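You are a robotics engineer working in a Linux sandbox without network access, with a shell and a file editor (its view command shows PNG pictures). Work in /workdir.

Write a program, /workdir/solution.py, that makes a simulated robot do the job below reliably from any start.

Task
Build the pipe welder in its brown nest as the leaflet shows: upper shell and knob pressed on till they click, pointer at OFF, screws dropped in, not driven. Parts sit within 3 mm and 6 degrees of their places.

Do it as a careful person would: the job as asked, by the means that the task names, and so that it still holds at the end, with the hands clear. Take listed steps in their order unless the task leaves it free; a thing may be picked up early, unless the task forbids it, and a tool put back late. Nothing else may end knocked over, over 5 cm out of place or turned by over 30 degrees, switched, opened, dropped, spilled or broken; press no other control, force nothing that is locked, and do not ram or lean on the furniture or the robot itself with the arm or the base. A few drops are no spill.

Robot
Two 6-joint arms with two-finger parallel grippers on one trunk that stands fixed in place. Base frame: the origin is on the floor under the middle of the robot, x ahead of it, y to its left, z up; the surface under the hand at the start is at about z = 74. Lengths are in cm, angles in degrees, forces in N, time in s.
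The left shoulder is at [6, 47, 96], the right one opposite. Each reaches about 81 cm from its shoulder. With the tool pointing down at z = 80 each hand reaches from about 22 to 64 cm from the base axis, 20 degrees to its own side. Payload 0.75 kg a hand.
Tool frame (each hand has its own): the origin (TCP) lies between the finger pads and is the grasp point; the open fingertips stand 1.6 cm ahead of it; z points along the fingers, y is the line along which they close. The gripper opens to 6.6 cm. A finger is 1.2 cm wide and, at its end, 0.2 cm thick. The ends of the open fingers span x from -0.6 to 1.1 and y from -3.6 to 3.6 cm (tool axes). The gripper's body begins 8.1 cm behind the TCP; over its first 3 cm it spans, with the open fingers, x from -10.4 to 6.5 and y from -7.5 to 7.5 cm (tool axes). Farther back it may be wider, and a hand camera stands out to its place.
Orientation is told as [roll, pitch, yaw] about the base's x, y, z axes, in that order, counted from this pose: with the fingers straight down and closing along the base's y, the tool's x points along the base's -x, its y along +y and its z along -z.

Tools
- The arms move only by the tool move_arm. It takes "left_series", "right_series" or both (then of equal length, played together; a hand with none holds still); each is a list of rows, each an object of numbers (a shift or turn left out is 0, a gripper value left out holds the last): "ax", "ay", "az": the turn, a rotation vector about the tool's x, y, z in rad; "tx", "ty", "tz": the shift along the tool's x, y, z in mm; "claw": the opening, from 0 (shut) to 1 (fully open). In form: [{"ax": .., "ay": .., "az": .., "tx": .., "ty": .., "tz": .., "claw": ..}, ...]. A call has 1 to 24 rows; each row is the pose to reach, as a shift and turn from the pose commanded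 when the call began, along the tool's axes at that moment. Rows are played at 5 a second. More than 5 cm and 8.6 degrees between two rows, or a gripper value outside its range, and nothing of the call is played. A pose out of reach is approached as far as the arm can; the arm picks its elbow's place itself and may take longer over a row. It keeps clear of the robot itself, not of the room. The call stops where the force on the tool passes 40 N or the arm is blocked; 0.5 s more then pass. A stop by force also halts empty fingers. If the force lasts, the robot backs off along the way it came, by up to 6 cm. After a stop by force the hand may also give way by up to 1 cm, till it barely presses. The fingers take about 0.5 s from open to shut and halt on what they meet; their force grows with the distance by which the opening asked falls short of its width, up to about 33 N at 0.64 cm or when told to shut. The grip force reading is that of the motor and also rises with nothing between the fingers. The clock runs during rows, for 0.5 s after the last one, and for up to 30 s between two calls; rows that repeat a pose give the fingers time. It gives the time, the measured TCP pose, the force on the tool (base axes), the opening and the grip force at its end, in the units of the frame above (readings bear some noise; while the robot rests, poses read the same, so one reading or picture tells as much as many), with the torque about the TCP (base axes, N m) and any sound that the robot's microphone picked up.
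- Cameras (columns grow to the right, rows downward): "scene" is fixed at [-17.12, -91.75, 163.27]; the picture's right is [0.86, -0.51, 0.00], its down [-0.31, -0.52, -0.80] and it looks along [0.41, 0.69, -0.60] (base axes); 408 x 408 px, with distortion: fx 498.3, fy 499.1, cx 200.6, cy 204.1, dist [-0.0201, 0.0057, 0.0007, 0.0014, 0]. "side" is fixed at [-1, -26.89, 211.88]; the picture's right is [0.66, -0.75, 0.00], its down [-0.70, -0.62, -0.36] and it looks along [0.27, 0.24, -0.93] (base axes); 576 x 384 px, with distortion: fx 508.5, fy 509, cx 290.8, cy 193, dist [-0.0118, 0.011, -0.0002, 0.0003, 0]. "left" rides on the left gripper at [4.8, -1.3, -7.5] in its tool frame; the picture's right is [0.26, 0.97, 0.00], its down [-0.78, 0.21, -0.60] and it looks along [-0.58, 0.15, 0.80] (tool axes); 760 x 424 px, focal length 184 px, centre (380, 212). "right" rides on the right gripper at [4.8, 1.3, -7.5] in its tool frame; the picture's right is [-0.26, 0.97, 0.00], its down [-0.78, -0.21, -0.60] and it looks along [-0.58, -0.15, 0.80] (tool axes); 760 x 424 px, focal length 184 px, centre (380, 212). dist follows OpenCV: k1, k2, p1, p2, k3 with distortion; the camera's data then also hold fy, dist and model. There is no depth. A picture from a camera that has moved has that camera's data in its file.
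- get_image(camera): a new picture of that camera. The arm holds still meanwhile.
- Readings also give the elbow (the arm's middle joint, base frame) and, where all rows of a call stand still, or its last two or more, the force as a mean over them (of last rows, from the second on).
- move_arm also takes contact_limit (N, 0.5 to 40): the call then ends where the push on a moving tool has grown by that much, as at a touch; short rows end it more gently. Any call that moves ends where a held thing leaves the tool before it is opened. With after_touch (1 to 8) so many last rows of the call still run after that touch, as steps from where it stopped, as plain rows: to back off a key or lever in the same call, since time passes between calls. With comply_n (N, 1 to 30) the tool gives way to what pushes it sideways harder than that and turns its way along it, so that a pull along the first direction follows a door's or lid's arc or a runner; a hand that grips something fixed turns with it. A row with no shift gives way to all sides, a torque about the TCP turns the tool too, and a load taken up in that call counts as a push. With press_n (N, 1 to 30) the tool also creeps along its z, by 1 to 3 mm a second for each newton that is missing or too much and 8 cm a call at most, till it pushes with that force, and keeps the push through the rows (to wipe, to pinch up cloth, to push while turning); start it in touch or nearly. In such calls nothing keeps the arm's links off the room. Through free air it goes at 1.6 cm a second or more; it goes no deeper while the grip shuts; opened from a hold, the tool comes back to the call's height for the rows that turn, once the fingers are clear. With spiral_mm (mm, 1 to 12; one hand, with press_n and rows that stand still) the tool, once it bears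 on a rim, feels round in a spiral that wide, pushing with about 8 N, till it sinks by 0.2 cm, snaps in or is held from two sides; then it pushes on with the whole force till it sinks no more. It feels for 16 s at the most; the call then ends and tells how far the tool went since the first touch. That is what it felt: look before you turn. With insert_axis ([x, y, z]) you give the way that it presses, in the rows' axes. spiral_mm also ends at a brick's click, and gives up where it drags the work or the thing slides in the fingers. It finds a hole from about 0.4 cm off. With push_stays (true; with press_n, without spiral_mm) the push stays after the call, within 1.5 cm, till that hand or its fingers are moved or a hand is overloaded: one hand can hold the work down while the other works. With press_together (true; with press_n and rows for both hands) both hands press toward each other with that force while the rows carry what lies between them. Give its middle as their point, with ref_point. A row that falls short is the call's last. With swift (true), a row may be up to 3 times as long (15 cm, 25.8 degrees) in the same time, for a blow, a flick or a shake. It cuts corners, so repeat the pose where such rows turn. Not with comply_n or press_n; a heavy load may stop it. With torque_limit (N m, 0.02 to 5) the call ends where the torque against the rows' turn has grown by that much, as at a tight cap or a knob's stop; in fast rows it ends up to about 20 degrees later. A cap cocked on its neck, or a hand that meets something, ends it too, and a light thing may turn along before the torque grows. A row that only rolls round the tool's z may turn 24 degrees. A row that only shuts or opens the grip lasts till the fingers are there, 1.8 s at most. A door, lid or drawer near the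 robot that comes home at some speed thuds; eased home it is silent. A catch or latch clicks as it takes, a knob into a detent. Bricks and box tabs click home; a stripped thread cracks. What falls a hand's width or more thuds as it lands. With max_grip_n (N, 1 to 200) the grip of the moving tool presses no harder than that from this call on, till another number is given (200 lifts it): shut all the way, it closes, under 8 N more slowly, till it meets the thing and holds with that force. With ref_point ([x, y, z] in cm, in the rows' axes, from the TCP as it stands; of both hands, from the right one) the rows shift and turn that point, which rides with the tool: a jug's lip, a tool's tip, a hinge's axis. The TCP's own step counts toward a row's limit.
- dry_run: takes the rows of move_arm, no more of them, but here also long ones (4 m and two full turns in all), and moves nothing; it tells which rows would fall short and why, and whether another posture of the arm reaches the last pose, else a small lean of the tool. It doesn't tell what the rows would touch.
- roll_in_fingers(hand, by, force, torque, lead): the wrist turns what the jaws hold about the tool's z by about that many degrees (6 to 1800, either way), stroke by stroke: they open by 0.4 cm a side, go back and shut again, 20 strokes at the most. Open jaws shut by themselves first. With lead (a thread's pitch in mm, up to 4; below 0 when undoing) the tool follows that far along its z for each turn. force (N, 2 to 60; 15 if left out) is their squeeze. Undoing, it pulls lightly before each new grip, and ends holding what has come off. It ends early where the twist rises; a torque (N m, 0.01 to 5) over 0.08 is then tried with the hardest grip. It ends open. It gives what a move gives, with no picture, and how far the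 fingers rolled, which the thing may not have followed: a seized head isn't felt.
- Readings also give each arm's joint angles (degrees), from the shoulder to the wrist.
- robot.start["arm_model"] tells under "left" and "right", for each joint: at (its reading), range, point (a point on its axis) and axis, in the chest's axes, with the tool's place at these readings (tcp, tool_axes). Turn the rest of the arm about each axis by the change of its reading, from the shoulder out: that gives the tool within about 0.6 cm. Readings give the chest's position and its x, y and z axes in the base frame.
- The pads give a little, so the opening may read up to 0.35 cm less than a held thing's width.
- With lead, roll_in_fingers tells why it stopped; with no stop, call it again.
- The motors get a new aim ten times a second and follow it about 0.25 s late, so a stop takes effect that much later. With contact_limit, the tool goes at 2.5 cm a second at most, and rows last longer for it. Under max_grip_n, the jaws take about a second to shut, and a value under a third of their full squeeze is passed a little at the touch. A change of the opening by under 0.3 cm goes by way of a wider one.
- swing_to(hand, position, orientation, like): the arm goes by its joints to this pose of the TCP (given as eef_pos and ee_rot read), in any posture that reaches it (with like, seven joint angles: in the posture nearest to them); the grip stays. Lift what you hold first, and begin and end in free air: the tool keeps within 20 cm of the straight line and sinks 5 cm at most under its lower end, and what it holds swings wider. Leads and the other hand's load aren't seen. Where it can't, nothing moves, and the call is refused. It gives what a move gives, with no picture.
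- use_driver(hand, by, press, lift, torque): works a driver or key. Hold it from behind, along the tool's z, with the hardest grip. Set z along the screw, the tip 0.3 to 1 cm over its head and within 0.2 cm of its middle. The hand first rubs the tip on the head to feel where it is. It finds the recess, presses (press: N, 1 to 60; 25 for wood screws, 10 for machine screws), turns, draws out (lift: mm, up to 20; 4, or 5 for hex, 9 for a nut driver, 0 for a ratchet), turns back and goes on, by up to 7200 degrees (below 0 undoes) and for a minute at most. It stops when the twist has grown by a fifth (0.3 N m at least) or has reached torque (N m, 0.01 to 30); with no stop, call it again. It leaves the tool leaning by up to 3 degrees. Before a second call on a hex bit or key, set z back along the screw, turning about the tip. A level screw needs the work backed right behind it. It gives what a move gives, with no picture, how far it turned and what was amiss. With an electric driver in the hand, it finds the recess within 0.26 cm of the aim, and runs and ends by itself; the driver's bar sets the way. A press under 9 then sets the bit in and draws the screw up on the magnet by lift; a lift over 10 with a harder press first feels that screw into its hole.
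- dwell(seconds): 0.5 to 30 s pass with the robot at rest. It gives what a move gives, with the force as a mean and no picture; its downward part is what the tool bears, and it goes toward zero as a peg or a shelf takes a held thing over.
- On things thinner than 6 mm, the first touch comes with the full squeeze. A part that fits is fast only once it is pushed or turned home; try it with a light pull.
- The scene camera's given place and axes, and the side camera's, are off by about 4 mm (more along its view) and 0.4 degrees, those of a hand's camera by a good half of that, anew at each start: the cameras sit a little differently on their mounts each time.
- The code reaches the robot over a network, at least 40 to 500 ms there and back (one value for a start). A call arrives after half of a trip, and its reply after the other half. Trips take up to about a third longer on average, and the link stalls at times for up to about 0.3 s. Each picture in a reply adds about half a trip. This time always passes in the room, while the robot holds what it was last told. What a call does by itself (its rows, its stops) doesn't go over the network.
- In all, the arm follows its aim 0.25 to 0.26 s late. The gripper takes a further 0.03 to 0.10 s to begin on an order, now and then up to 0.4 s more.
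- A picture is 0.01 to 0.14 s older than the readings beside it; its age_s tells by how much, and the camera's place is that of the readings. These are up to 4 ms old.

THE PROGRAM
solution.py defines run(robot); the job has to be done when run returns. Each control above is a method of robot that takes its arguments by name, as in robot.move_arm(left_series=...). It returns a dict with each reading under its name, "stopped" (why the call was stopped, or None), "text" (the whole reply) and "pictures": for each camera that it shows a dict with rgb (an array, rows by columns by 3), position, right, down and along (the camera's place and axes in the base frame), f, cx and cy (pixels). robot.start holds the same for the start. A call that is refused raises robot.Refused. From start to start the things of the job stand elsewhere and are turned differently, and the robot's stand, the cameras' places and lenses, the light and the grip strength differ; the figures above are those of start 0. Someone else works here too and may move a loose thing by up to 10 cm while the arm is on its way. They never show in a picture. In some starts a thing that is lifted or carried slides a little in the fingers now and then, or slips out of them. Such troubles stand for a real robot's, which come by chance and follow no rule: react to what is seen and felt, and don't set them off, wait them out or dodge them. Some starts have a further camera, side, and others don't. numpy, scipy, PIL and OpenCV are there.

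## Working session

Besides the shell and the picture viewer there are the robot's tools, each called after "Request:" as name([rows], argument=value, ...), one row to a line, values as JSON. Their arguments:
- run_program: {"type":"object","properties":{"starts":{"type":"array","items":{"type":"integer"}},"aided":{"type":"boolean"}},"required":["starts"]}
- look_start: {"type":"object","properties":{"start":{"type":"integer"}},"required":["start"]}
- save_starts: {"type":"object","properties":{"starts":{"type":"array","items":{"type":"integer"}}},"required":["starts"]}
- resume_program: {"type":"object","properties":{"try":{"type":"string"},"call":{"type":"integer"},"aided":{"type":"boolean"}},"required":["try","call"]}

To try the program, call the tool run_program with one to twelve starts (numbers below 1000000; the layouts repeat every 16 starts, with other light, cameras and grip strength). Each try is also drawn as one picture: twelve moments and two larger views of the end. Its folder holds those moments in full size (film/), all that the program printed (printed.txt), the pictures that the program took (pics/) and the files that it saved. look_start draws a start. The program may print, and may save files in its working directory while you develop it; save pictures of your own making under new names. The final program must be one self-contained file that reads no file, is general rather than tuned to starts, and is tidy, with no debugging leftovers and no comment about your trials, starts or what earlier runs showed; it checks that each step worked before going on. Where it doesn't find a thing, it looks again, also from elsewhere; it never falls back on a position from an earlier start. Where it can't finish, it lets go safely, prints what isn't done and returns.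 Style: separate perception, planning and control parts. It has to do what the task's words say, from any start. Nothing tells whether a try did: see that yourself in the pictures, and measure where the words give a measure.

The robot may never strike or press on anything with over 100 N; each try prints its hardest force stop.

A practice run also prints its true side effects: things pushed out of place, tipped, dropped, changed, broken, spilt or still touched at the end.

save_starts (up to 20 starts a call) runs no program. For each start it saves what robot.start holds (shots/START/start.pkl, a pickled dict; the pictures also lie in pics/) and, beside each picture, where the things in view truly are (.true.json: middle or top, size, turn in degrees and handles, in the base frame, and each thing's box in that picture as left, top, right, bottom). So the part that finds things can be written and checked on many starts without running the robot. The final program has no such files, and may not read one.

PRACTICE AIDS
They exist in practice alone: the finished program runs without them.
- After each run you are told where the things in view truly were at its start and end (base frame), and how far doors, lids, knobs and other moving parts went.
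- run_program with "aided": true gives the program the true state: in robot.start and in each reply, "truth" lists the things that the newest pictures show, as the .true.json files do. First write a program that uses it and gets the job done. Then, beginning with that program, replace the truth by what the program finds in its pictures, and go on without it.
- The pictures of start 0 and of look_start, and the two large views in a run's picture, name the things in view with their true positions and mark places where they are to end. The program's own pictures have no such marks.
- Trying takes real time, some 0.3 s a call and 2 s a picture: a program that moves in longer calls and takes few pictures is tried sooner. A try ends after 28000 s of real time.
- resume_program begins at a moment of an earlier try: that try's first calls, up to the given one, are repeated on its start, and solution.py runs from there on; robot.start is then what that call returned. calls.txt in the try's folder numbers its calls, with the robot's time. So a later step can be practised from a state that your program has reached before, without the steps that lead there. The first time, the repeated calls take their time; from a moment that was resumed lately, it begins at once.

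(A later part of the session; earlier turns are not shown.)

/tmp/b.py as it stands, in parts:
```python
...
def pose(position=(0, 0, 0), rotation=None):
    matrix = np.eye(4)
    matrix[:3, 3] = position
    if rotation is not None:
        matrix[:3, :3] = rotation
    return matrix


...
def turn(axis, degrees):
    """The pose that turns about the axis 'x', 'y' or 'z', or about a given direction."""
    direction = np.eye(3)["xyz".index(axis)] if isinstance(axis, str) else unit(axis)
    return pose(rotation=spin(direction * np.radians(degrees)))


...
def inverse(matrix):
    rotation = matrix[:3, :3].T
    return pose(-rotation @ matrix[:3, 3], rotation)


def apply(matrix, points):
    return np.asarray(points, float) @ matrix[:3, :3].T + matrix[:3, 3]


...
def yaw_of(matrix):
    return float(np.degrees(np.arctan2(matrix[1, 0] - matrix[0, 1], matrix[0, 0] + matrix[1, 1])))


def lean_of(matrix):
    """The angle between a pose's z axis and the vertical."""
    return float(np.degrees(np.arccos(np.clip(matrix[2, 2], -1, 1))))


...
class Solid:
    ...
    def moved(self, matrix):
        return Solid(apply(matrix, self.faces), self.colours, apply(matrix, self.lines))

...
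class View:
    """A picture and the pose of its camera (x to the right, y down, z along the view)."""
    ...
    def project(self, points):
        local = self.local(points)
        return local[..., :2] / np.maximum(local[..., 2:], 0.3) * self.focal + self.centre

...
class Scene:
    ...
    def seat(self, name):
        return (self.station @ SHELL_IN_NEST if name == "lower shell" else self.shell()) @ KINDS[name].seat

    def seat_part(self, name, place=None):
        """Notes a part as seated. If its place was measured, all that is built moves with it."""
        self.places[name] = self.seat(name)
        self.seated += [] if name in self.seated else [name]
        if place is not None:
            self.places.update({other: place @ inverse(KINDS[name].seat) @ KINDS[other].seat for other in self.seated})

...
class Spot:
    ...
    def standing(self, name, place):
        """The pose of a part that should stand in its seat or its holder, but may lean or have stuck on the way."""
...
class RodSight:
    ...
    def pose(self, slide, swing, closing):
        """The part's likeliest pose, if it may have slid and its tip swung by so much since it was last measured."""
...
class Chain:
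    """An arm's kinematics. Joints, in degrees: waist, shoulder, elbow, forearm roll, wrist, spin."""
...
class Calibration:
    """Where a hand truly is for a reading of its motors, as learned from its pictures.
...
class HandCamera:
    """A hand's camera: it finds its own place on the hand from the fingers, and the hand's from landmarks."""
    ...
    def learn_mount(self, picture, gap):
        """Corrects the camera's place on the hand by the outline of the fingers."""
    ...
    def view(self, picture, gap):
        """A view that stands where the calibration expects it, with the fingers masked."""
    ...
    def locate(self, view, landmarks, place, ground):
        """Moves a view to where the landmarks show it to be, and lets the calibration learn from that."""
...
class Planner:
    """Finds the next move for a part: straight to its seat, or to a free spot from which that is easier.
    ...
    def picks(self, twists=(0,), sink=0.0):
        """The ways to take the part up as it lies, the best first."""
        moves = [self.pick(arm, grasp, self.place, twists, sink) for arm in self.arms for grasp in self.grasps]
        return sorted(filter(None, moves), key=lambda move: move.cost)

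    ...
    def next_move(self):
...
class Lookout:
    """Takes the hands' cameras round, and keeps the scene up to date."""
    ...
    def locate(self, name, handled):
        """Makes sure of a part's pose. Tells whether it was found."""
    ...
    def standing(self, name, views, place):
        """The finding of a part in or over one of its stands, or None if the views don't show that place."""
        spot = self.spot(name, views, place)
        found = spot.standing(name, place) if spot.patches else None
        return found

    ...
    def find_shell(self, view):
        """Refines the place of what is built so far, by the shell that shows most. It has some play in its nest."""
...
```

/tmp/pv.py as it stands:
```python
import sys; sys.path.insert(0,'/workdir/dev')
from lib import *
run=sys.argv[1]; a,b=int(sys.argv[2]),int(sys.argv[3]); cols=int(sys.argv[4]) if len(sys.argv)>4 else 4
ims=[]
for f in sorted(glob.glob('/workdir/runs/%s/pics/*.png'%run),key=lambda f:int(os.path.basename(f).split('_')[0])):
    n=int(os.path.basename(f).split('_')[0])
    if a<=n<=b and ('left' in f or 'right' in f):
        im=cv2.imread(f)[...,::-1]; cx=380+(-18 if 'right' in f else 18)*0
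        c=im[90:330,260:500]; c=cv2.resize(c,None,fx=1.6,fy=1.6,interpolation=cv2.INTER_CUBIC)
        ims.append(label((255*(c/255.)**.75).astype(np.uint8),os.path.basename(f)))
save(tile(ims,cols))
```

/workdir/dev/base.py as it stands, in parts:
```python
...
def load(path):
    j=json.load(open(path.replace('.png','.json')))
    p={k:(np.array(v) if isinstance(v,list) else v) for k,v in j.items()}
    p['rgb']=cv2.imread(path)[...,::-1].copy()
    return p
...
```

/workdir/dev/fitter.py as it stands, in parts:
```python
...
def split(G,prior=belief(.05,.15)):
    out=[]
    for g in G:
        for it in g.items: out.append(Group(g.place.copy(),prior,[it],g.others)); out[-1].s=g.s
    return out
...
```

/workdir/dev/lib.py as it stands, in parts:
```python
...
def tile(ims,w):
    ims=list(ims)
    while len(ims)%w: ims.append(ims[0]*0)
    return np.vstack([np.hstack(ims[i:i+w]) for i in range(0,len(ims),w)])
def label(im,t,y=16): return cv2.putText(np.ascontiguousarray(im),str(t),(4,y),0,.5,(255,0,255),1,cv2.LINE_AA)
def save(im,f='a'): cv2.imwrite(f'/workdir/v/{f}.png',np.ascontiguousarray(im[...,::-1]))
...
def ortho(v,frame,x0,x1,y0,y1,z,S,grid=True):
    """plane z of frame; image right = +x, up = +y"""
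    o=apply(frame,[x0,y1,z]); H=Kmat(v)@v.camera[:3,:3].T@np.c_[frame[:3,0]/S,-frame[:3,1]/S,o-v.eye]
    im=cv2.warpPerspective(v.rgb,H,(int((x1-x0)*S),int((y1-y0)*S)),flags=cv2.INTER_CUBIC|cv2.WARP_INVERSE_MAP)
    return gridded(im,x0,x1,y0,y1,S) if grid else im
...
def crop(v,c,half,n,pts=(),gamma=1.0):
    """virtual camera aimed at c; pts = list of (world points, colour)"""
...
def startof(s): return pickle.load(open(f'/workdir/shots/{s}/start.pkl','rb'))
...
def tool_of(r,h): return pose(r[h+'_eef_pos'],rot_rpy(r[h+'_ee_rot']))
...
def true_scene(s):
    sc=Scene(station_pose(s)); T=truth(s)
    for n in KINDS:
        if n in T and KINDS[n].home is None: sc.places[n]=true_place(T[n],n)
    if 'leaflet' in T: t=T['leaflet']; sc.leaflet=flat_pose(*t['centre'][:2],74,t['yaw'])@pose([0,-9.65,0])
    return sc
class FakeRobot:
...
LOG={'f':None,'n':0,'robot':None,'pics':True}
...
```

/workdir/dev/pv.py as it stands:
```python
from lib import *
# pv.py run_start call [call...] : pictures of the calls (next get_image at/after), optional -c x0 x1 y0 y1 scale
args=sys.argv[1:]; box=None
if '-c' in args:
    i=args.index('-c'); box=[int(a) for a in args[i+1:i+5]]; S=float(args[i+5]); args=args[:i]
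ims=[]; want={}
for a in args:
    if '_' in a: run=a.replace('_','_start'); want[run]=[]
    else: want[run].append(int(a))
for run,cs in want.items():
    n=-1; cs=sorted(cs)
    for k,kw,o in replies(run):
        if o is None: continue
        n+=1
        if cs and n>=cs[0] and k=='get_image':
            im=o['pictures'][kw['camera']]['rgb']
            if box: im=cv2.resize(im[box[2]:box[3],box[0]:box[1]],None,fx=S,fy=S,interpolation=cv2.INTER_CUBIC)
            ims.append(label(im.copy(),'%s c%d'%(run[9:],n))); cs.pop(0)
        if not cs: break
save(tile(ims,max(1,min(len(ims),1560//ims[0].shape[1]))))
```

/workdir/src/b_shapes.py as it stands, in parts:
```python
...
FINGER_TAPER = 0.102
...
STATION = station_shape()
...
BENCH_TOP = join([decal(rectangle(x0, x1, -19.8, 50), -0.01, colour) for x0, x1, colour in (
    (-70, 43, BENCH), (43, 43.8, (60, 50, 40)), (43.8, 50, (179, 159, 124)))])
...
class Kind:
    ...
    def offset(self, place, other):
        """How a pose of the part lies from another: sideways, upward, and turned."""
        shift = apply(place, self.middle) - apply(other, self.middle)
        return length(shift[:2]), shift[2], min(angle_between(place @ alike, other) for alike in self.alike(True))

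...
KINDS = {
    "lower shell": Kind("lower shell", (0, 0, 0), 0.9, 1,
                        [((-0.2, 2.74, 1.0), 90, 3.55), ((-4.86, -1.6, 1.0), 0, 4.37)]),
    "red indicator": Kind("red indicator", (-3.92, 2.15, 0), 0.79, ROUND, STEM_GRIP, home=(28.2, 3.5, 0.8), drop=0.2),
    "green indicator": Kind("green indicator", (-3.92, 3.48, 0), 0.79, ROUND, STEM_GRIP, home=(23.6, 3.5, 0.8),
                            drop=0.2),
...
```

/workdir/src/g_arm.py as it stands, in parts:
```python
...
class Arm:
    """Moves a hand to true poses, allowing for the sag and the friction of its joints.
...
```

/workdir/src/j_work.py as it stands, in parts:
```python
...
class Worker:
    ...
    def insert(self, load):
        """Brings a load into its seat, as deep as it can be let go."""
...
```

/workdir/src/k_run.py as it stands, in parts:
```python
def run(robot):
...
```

View /workdir/v/a.png

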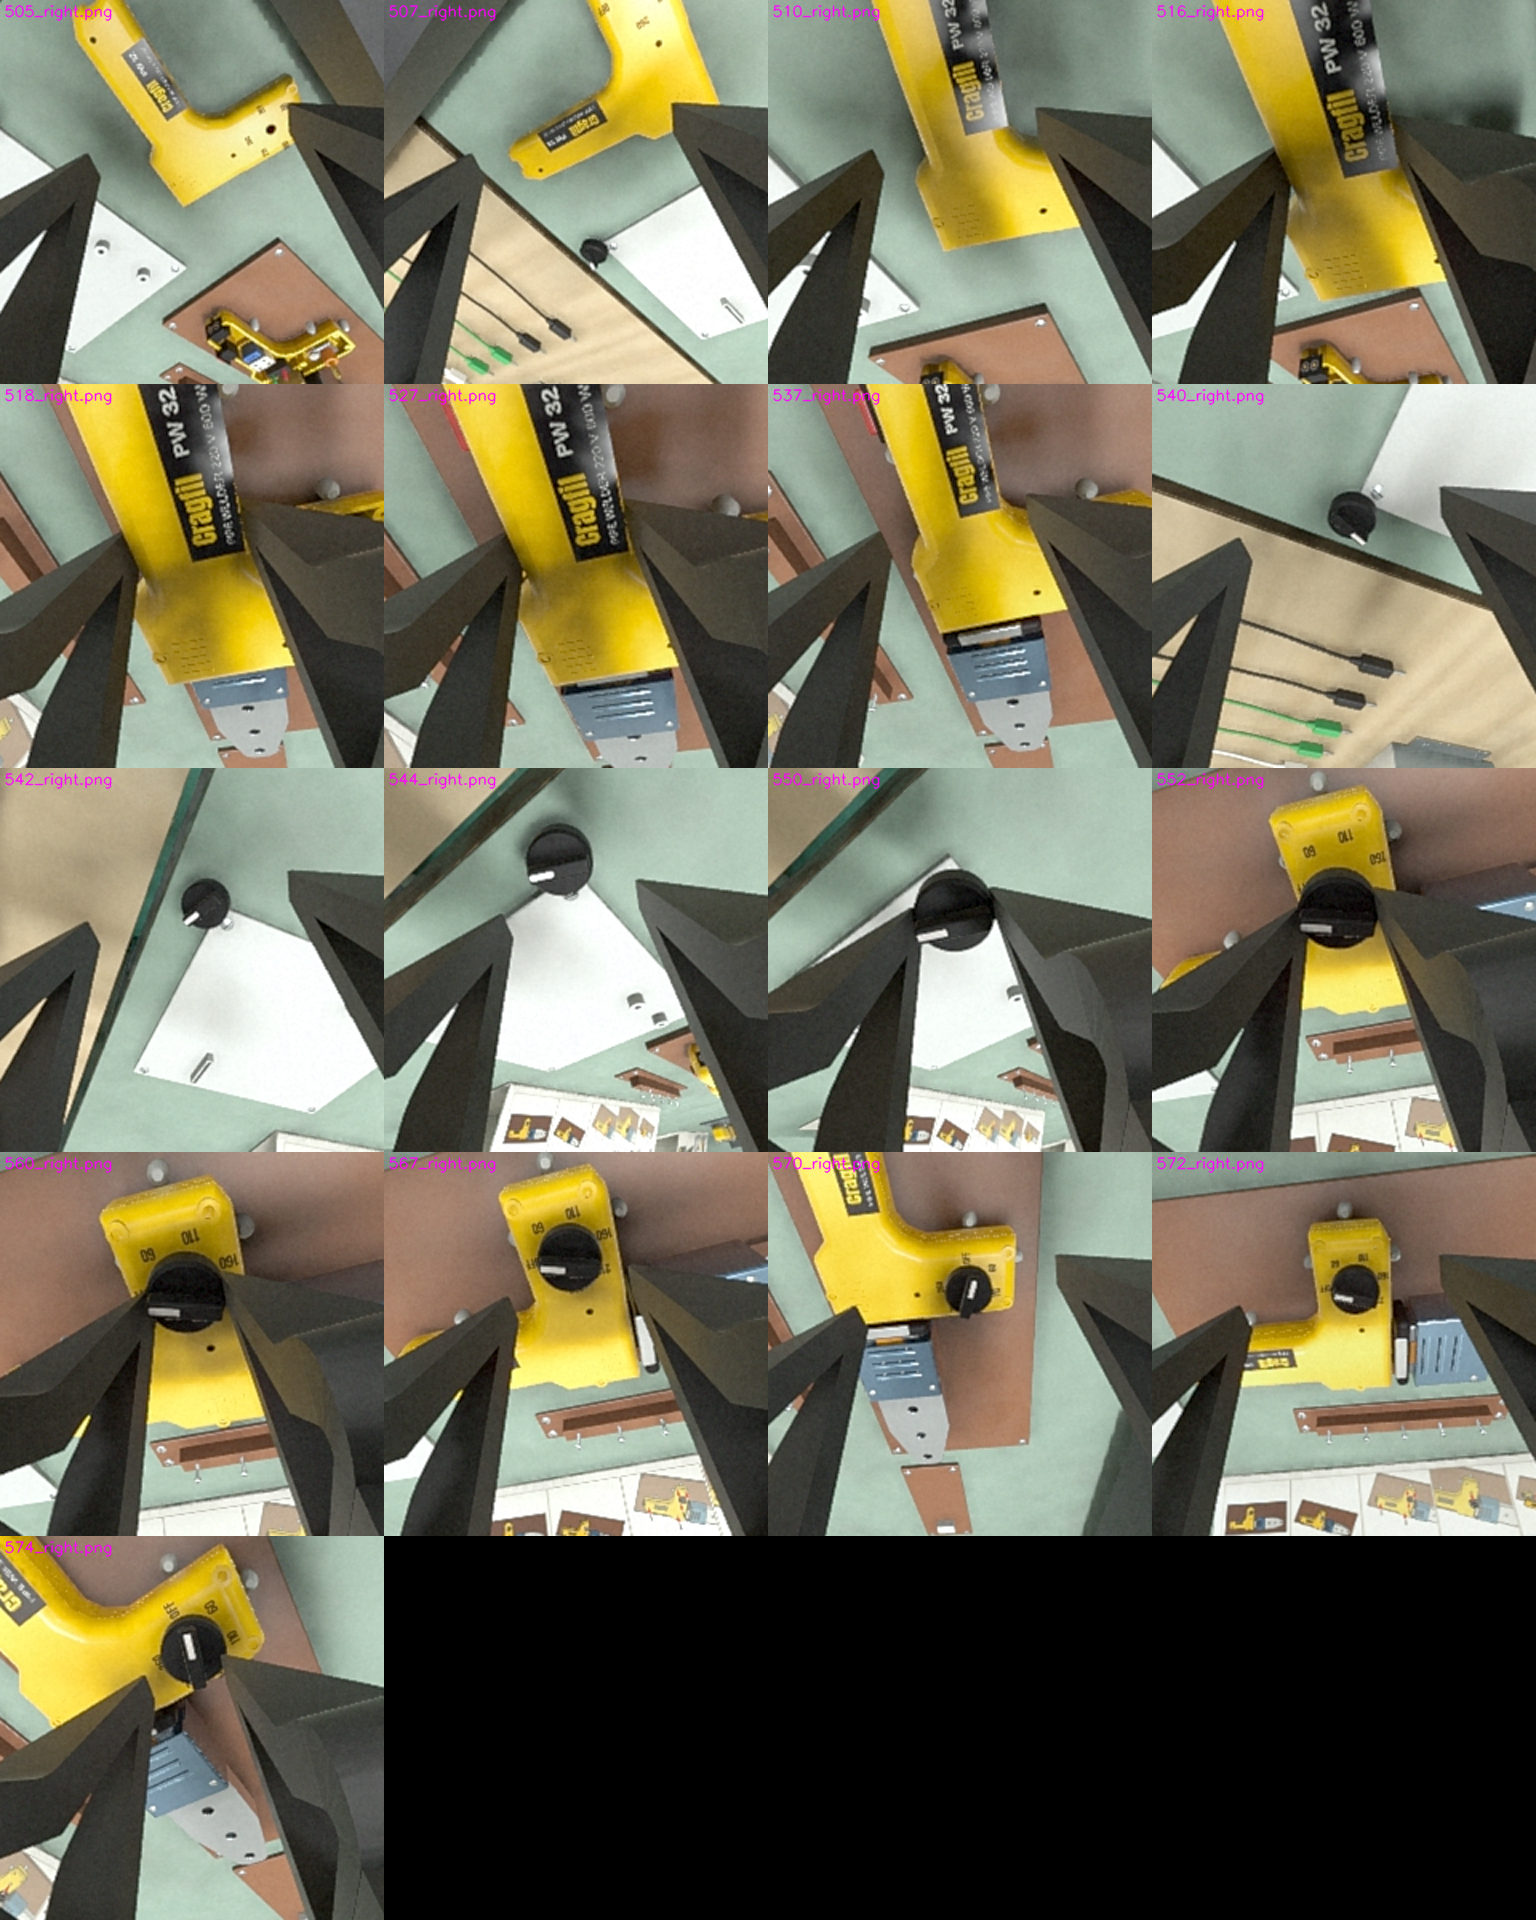

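```bash
cd /workdir; cat > dev/rv.py <<'EOF'
"""placed views from the pictures of a tidy run"""
from lib import *
import lib
LOG['f']=open('/dev/null','w'); LOG['pics']=False
def pics_of(run):
    out=[]
    for f in sorted(glob.glob('/workdir/runs/%s/pics/*.json'%run),key=lambda f:int(os.path.basename(f).split('_')[0])):
        n,h=os.path.basename(f)[:-5].split('_')
        if h in('left','right'): out.append((int(n),h,f))
    return out
def load_pic(f):
    p=json.load(open(f)); p['rgb']=np.ascontiguousarray(cv2.imread(f[:-4]+'png')[...,::-1]); return p
def guess_gap(cam,p):
    v=View(p,cam.mount); best=(-9,0); g=cv2.GaussianBlur(p['rgb'].max(2).astype(np.float32),(0,0),.7)
    for gap in np.arange(0,6.7,.1):
        z=np.linspace(-1.5,1.2,8); sc=0
        for sg in(-1,1):
            P=np.c_[-0.13-0.365*(1.6-z),sg*(gap/2+FINGER_TAPER*(1.6-z)),z]; u=v.project(P)
            a,b=(cv2.remap(g,(u+[sg*d,0])[None].astype(np.float32),None,1)[0] for d in(2.5,-2.5)); sc+=np.clip((b-a)/40,-1,1).mean()
        best=max(best,(sc,gap))
    return best[1]
def views_of(run,want,hand=None):
    """want: picture numbers; calibrates on the first pictures and on the ten before"""
    s=int(run.split('start')[1]); st=startof(s%16); sc=true_scene(s%16); P=pics_of(run); out={}
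    for h in('left','right'):
        mine=[x for x in P if x[1]==h]
        if not any(x[0] in want for x in mine): continue
        cal=Calibration(Chain(st['arm_model'][h],st['chest position'])); cam=HandCamera(st['pictures'][h],tool_of(st,h),cal)
        for i,(n,_,f) in enumerate(mine):
            if not(i<9 or any(x[0] in want for x in mine[i:i+4])): continue
            p=load_pic(f); gap=[6.6,6.6,4,2.5,1.5][i] if i<5 else guess_gap(cam,p)
            if cam.mount_views<4: cam.learn_mount(p,gap)
            if i==0: continue
            v=cam.view(p,gap); v.bare=v.hidden; fit=cam.locate(v,STATION,sc.station,BENCH_TOP.moved(sc.station)); v.placed=fit.support>0.4; v.gap=gap; v.sup=fit.support
            if n in want: out[n]=v
    return sc,out
def lookout_of(sc):
    k=Lookout.__new__(Lookout); k.scene=sc; return k
def built_to(sc,name):
    for n in KINDS:
        if n==name: break
        sc.seat_part(n)
EOF
cd dev; cat > /tmp/k105.py <<'EOF'
import sys; sys.path.insert(0,'/workdir/dev')
from rv import *
sc,V=views_of('035_start105',[552,560,567,570,572,574]); built_to(sc,'pointer knob'); k=lookout_of(sc); LOG['f']=sys.stdout
print({n:(round(v.gap,1),round(v.sup,2)) for n,v in V.items()})
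k.find_shell(V[570]); k.find_shell(V[572]); seat=sc.seat('pointer knob'); sc.places['pointer knob']=seat; ims=[]
for vs in ([567],[570,572],[574]):
    f=k.standing('pointer knob',[V[n] for n in vs],seat); print(vs,KINDS['pointer knob'].offset(f.place,seat),yaw_of(f.place)-yaw_of(seat),lean_of(f.place))
for n in (552,560,567,570,572,574):
    v=V[n]; ims.append(label(ortho(v,seat,-3,3,-3,3,1.6,60),n))
save(tile(ims,3))
EOF
time python /tmp/k105.py
```

```text
{552: (np.float64(2.5), 0.55), 560: (np.float64(2.4), 0.55), 567: (np.float64(4.0), 0.6), 570: (np.float64(6.6), 0.61), 572: (np.float64(6.6), 0.67), 574: (np.float64(2.6), 0.48)}
0 c0 measure upper shell 0.66 289 [-0.5 0.1 -0.2|-0.0 0.0 -0.1] 
0 c0 measure upper shell 0.54 210 [0.2 -0.4 0.1|-0.0 -0.0 -0.1] 
0 c0 stripe -15 150.23 3.12 
0 c0 standing pointer knob sc 0.6 q 0.35 sup 0.34 [0.2 0.2 -0.3|-0.2 -0.3 -17.1] True 
[567] (0.03346068761348025, np.float64(-0.028337337011407726), 17.103221439382963) -17.09898037370921 0.3873533290586561
0 c0 stripe -18 141.01 7.06 
0 c0 standing pointer knob sc 0.6 q 0.31 sup 0.32 [0.0 0.6 -0.2|0.1 0.0 -17.1] True 
[570, 572] (0.054865858134243925, np.float64(-0.020663615379049816), 17.121823686312858) -17.121655010450624 0.06539348043814212
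0 c0 stripe -18 192.38 4.19 
0 c0 standing pointer knob sc 0.6 q 0.38 sup 0.31 [-0.1 0.6 -0.3|0.0 0.0 -19.3] True 
[574] (0.066423092066144, np.float64(-0.02545930612363634), 19.2804181032569) -19.280413580261865 0.011572449137709192
real	0m3.174s
user	0m3.033s
sys	0m0.116s
```

View /workdir/v/a.png

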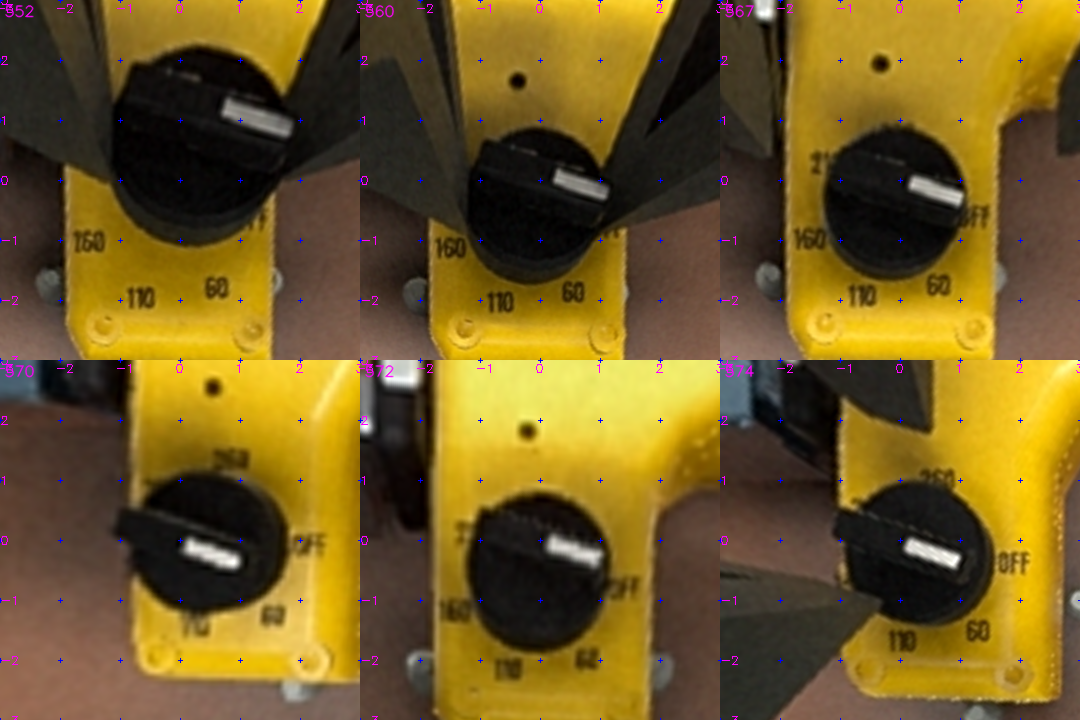

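```bash
cd /workdir; python /tmp/pv.py 035_start105 574 626 4; cp v/a.png v/b.png; python /tmp/pv.py 035_start107 440 500 5; ls runs/035_start107/pics | grep png | tail -50 | tr '\n' ' '; awk '$1>=425 && $1<=465' runs/035_start107/calls.txt | tr '\n' ';'
```

```text
368_left.png 371_left.png 373_left.png 375_left.png 377_left.png 380_right.png 382_right.png 384_right.png 386_right.png 388_right.png 390_right.png 392_right.png 395_right.png 397_right.png 399_right.png 401_right.png 403_right.png 406_right.png 412_right.png 415_right.png 422_right.png 433_right.png 443_right.png 456_right.png 458_right.png 460_right.png 462_right.png 469_right.png 471_right.png 482_right.png 490_right.png 492_right.png 494_right.png 496_right.png 505_right.png 507_right.png 510_right.png 512_right.png 515_right.png 517_right.png 520_right.png 523_right.png 526_right.png 528_right.png 531_right.png 533_right.png 536_right.png 538_right.png 542_right.png 544_right.png 425 849.7 s move_arm;426 851.8 s move_arm;427 853.0 s move_arm;428 854.2 s move_arm;429 857.8 s move_arm;430 859.0 s move_arm;431 860.2 s move_arm;432 863.9 s move_arm;433 864.2 s get_image;434 865.9 s move_arm;435 867.3 s move_arm;436 869.5 s move_arm;437 870.5 s move_arm;438 872.0 s move_arm;439 874.0 s move_arm;440 875.2 s move_arm;441 875.5 s get_image;442 880.5 s move_arm;443 880.8 s get_image;444 885.5 s move_arm;445 885.8 s get_image;446 891.0 s move_arm;447 891.3 s get_image;448 893.5 s move_arm;449 895.5 s move_arm;450 896.7 s move_arm;451 897.9 s move_arm;452 899.1 s move_arm;453 901.3 s move_arm;454 904.7 s move_arm;455 905.1 s get_image;456 909.7 s move_arm;457 910.0 s get_image;458 914.2 s move_arm;459 918.6 s move_arm;460 919.0 s get_image;461 923.6 s move_arm;462 923.9 s get_image;463 928.2 s move_arm;464 932.4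 s move_arm;465 932.7 s get_image;
```

View /workdir/v/b.png

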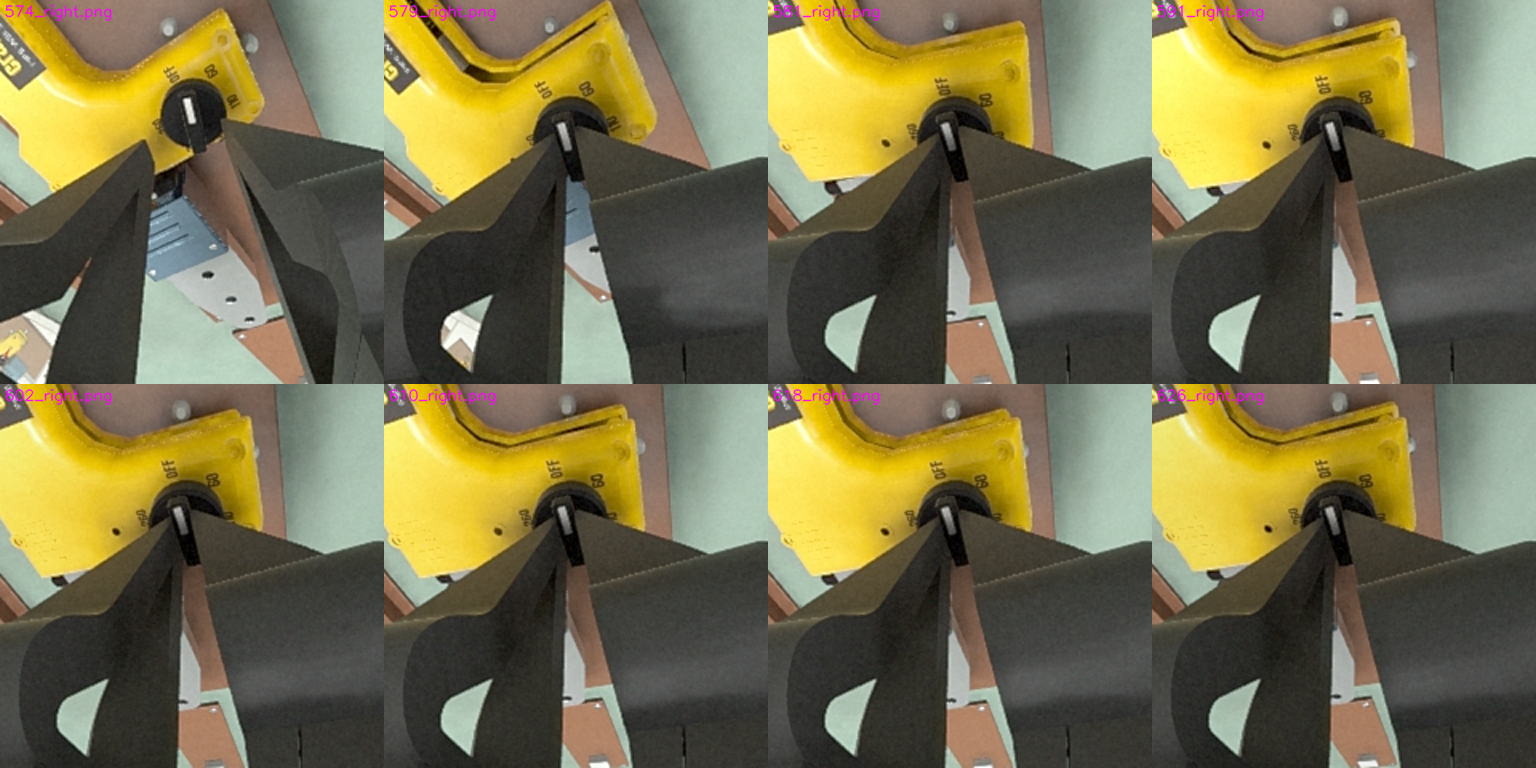

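```bash
cd /workdir; cat > /tmp/k107.py <<'EOF'
import sys; sys.path.insert(0,'/workdir/dev')
from rv import *
want=[462,469,471,482,490,492,494,496,505,507,510,512]
sc,V=views_of('035_start107',want); name='blue capacitor'; built_to(sc,name); k=lookout_of(sc); LOG['f']=sys.stdout
print({n:(round(float(v.gap),1),round(v.sup,2)) for n,v in V.items()})
k.find_shell(V[492]); k.find_shell(V[494]); seat=sc.seat(name); sc.places[name]=seat; ims=[]
for vs in ([490],[492,494],[505,507],[510,512]):
    f=k.standing(name,[V[n] for n in vs],seat); print(vs,KINDS[name].offset(f.place,seat),(inverse(seat)@f.place)[:3].round(2))
for n in want:
    v=V[n]; ims.append(label(crop(v,apply(seat,[0,0,1.2]),2.6,384,gamma=.75),n))
save(tile(ims,4))
EOF
time python /tmp/k107.py
```

```text
{462: (2.7, 0.7), 469: (1.0, 0.74), 471: (0.7, 0.71), 482: (0.7, 0.76), 490: (2.8, 0.7), 492: (6.5, 0.58), 494: (6.6, 0.68), 496: (0.7, 0.55), 505: (6.5, 0.59), 507: (6.6, 0.69), 510: (6.6, 0.59), 512: (6.6, 0.66)}
0 c0 measure lower shell 0.52 681 [-0.3 -0.2 0.1|-0.0 -0.0 0.1] 
0 c0 measure lower shell 0.57 951 [-0.2 0.6 0.0|0.0 0.0 0.1] 
0 c0 standing blue capacitor sc 1.1 q 0.81 sup 0.58 [-3.1 -1.3 3.2|-2.0 21.8 0.0] True 
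[490] (0.11484184899804646, np.float64(0.25296743399086097), 21.89431908656336) [[ 1.    0.01 -0.03  0.13]
 [ 0.01  0.93  0.37 -0.31]
 [ 0.03 -0.37  0.93  0.32]]
0 c0 standing blue capacitor sc 1.0 q 0.69 sup 0.60 [-3.0 -0.3 3.5|1.0 21.7 0.7] True 
[492, 494] (0.07517124644019037, np.float64(0.28103672092825605), 21.7631058053888) [[ 1.   -0.01  0.02  0.03]
 [ 0.01  0.93  0.37 -0.3 ]
 [-0.02 -0.37  0.93  0.35]]
0 c0 standing blue capacitor sc 1.0 q 0.68 sup 0.60 [-2.8 -0.1 3.6|0.7 21.8 -0.0] True 
[505, 507] (0.08628315590829581, np.float64(0.28704480467506244), 21.82971512740726) [[ 1.   -0.    0.01  0.01]
 [-0.    0.93  0.37 -0.28]
 [-0.01 -0.37  0.93  0.36]]
0 c0 standing blue capacitor sc 0.8 q 0.62 sup 0.50 [-4.0 -0.1 4.5|0.8 31.4 -0.0] True 
[510, 512] (0.10967599695169036, np.float64(0.30391412703509957), 31.424150117336893) [[ 1.   -0.    0.01  0.01]
 [-0.    0.85  0.52 -0.4 ]
 [-0.01 -0.52  0.85  0.45]]
real	0m3.774s
user	0m3.632s
sys	0m0.124s
```

View /workdir/v/a.png

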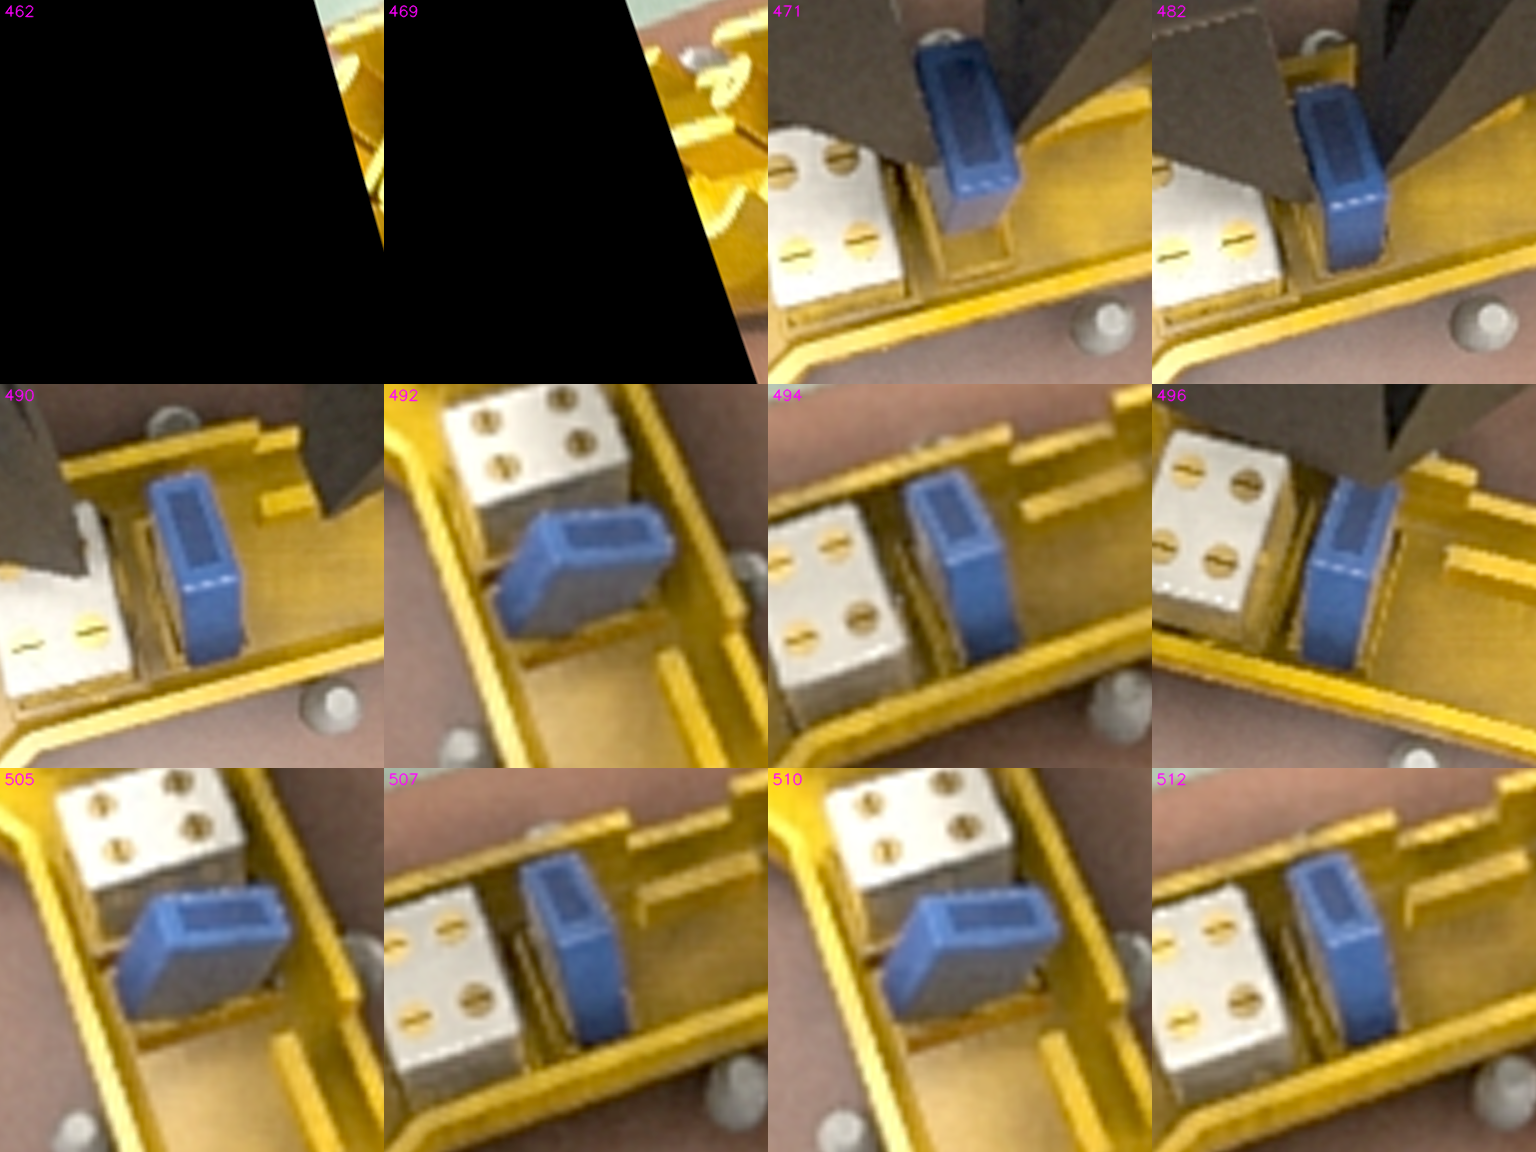

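```bash
cd /workdir; cat dev/t_knob.py; for f in runs/03[012]_start*/log.txt runs/02[6-9]_start*/log.txt; do grep -q "PLAN pointer" $f && echo $(echo $f | cut -d/ -f2) $(grep "PLAN pointer" $f | cut -d' ' -f6-8 | tr '\n' '|') $(grep "TRUTH pointer" $f | cut -d' ' -f6-); done; cat > /tmp/p107.py <<'EOF'
import sys; sys.path.insert(0,'/workdir/dev')
from rv import *
s=11; name='blue capacitor'; sc=true_scene(s); built_to(sc,name); arms=[Arm(FakeRobot(s),h,[]) for h in('left','right')]
sc.places[name]=sc.seat(name)@pose([0.02,-0.3,0.35])@turn('x',-22)
P=Planner(sc,arms,name); print(P.next_move(),len(P.endings),len(P.picks()))
for op in (0.9,0.7,0.6,0.5,0.4):
    for g in P.grasps: g.opening=op
    print(op,[[ (m.grasp.width,m.grasp.lean,round(m.cost)) for m in P.picks(sink=sk)[:3]] for sk in(0,0.15,0.3)])
EOF
python /tmp/p107.py
```

```text
from lib import *
import lib
LOG['f']=open('/dev/null','w'); LOG['pics']=False
for run in sys.argv[1:]:
    run=run.replace('_','_start'); L=[l.split() for l in open('/workdir/runs/%s/log.txt'%run,errors='ignore')]
    w=next((w for w in L if len(w)>3 and w[2]=='ATTEMPT' and w[3]=='pointer'),None)
    if w is None: continue
    R,wk,name=restore(run,int(w[1][1:])); y0=yaw_of(wk.scene.places[name]) if name in wk.scene.places else np.nan
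    try: wk.lookout.locate(name,False)
    except SystemExit as e: print(run,e); continue
    t=truth(int(run.split('start')[1]))[name]; p=wk.scene.places[name]
    print(run,'stock %.0f close %.0f true %.0f lean %.0f'%(y0,yaw_of(p),t['yaw'],lean_of(p)),'err %.1f'%wrap(yaw_of(p)-t['yaw'],360),np.round(LOG.get('found')))
031_start44 right 0.56 0| [-0.02 0.01 0.03] yaw 0 tilt 0
031_start45 right 0.56 8|
031_start46 right 0.56 0|
031_start47 right 0.56 0|right 2.60 0| [-0.00 0.01 0.01] yaw -1 tilt 0
031_start48 right 0.56 0| [-0.03 -0.05 0.01] yaw -1 tilt 0
031_start49 right 0.56 0| [-0.10 0.03 0.02] yaw 0 tilt 0
031_start50 right 0.56 0| [-0.05 -0.08 0.02] yaw 0 tilt 0
031_start52 right 0.56 0|
031_start53 right 0.56 0| [-0.09 -0.12 0.01] yaw 0 tilt 0
031_start54 right 0.56 0|
031_start55 right 2.60 0| [-0.15 0.04 0.02] yaw 1 tilt 0
032_start56 right 0.56 0|
032_start57 right 2.60 0|
032_start58 right 0.56 0|
032_start59 right 2.60 -8| [-0.01 0.02 0.00] yaw 0 tilt 0
032_start60 right 0.56 0|
032_start61 right 0.56 8|
032_start62 right 0.56 0|
032_start63 right 0.56 0|
032_start64 right 0.56 0|
032_start65 right 0.56 0|
032_start66 right 0.56 0|
032_start67 right 0.56 8|
026_start32 right 0.56 0|
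026_start33 right 0.56 0|
026_start34 right 0.56 0|right 2.60 0|right 0.56 0|
026_start35 right 0.56 8|
026_start36 right 0.56 0|
026_start37 right 0.56 0|
026_start38 right 0.56 0|
026_start39 right 2.60 0|
026_start40 right 0.56 0|
026_start41 right 2.60 0|
026_start42 right 0.56 0|
026_start43 right 2.60 -8|
029_start44 right 0.56 0|
029_start45 right 0.56 8|
029_start46 right 0.56 0|
029_start47 right 0.56 0|
029_start48 right 0.56 0|
029_start49 right 0.56 0|
029_start50 right 0.56 0|
029_start51 right 0.56 8|
029_start52 right 0.56 0|
029_start53 right 0.56 0|right 0.56 0|
029_start54 right 0.56 0|
029_start55 right 2.60 0| [-0.11 -0.01 0.02] yaw 2 tilt 0
None 36 0
0.9 [[], [], []]
0.7 [[], [(0.76, 24, 29), (0.76, 24, 29), (0.76, -24, 30)], [(0.76, 24, 29), (0.76, 24, 29), (0.76, 16, 30)]]
0.6 [[(0.76, 24, 29), (0.76, 24, 29), (0.76, 16, 30)], [(0.76, 24, 14), (0.76, 24, 14), (0.76, -24, 15)], [(0.76, 24, 14), (0.76, 24, 14), (0.76, 16, 15)]]
0.5 [[(0.76, 24, 29), (0.76, 24, 29), (0.76, 16, 30)], [(0.76, 24, 14), (0.76, 24, 14), (0.76, -24, 15)], [(0.76, 24, 14), (0.76, 24, 14), (0.76, 16, 15)]]
0.4 [[(0.76, 24, 14), (0.76, 24, 14), (0.76, 16, 15)], [(0.76, 24, 8), (0.76, 24, 8), (0.76, -24, 9)], [(0.76, 24, 8), (0.76, 24, 8), (0.76, 16, 9)]]
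```

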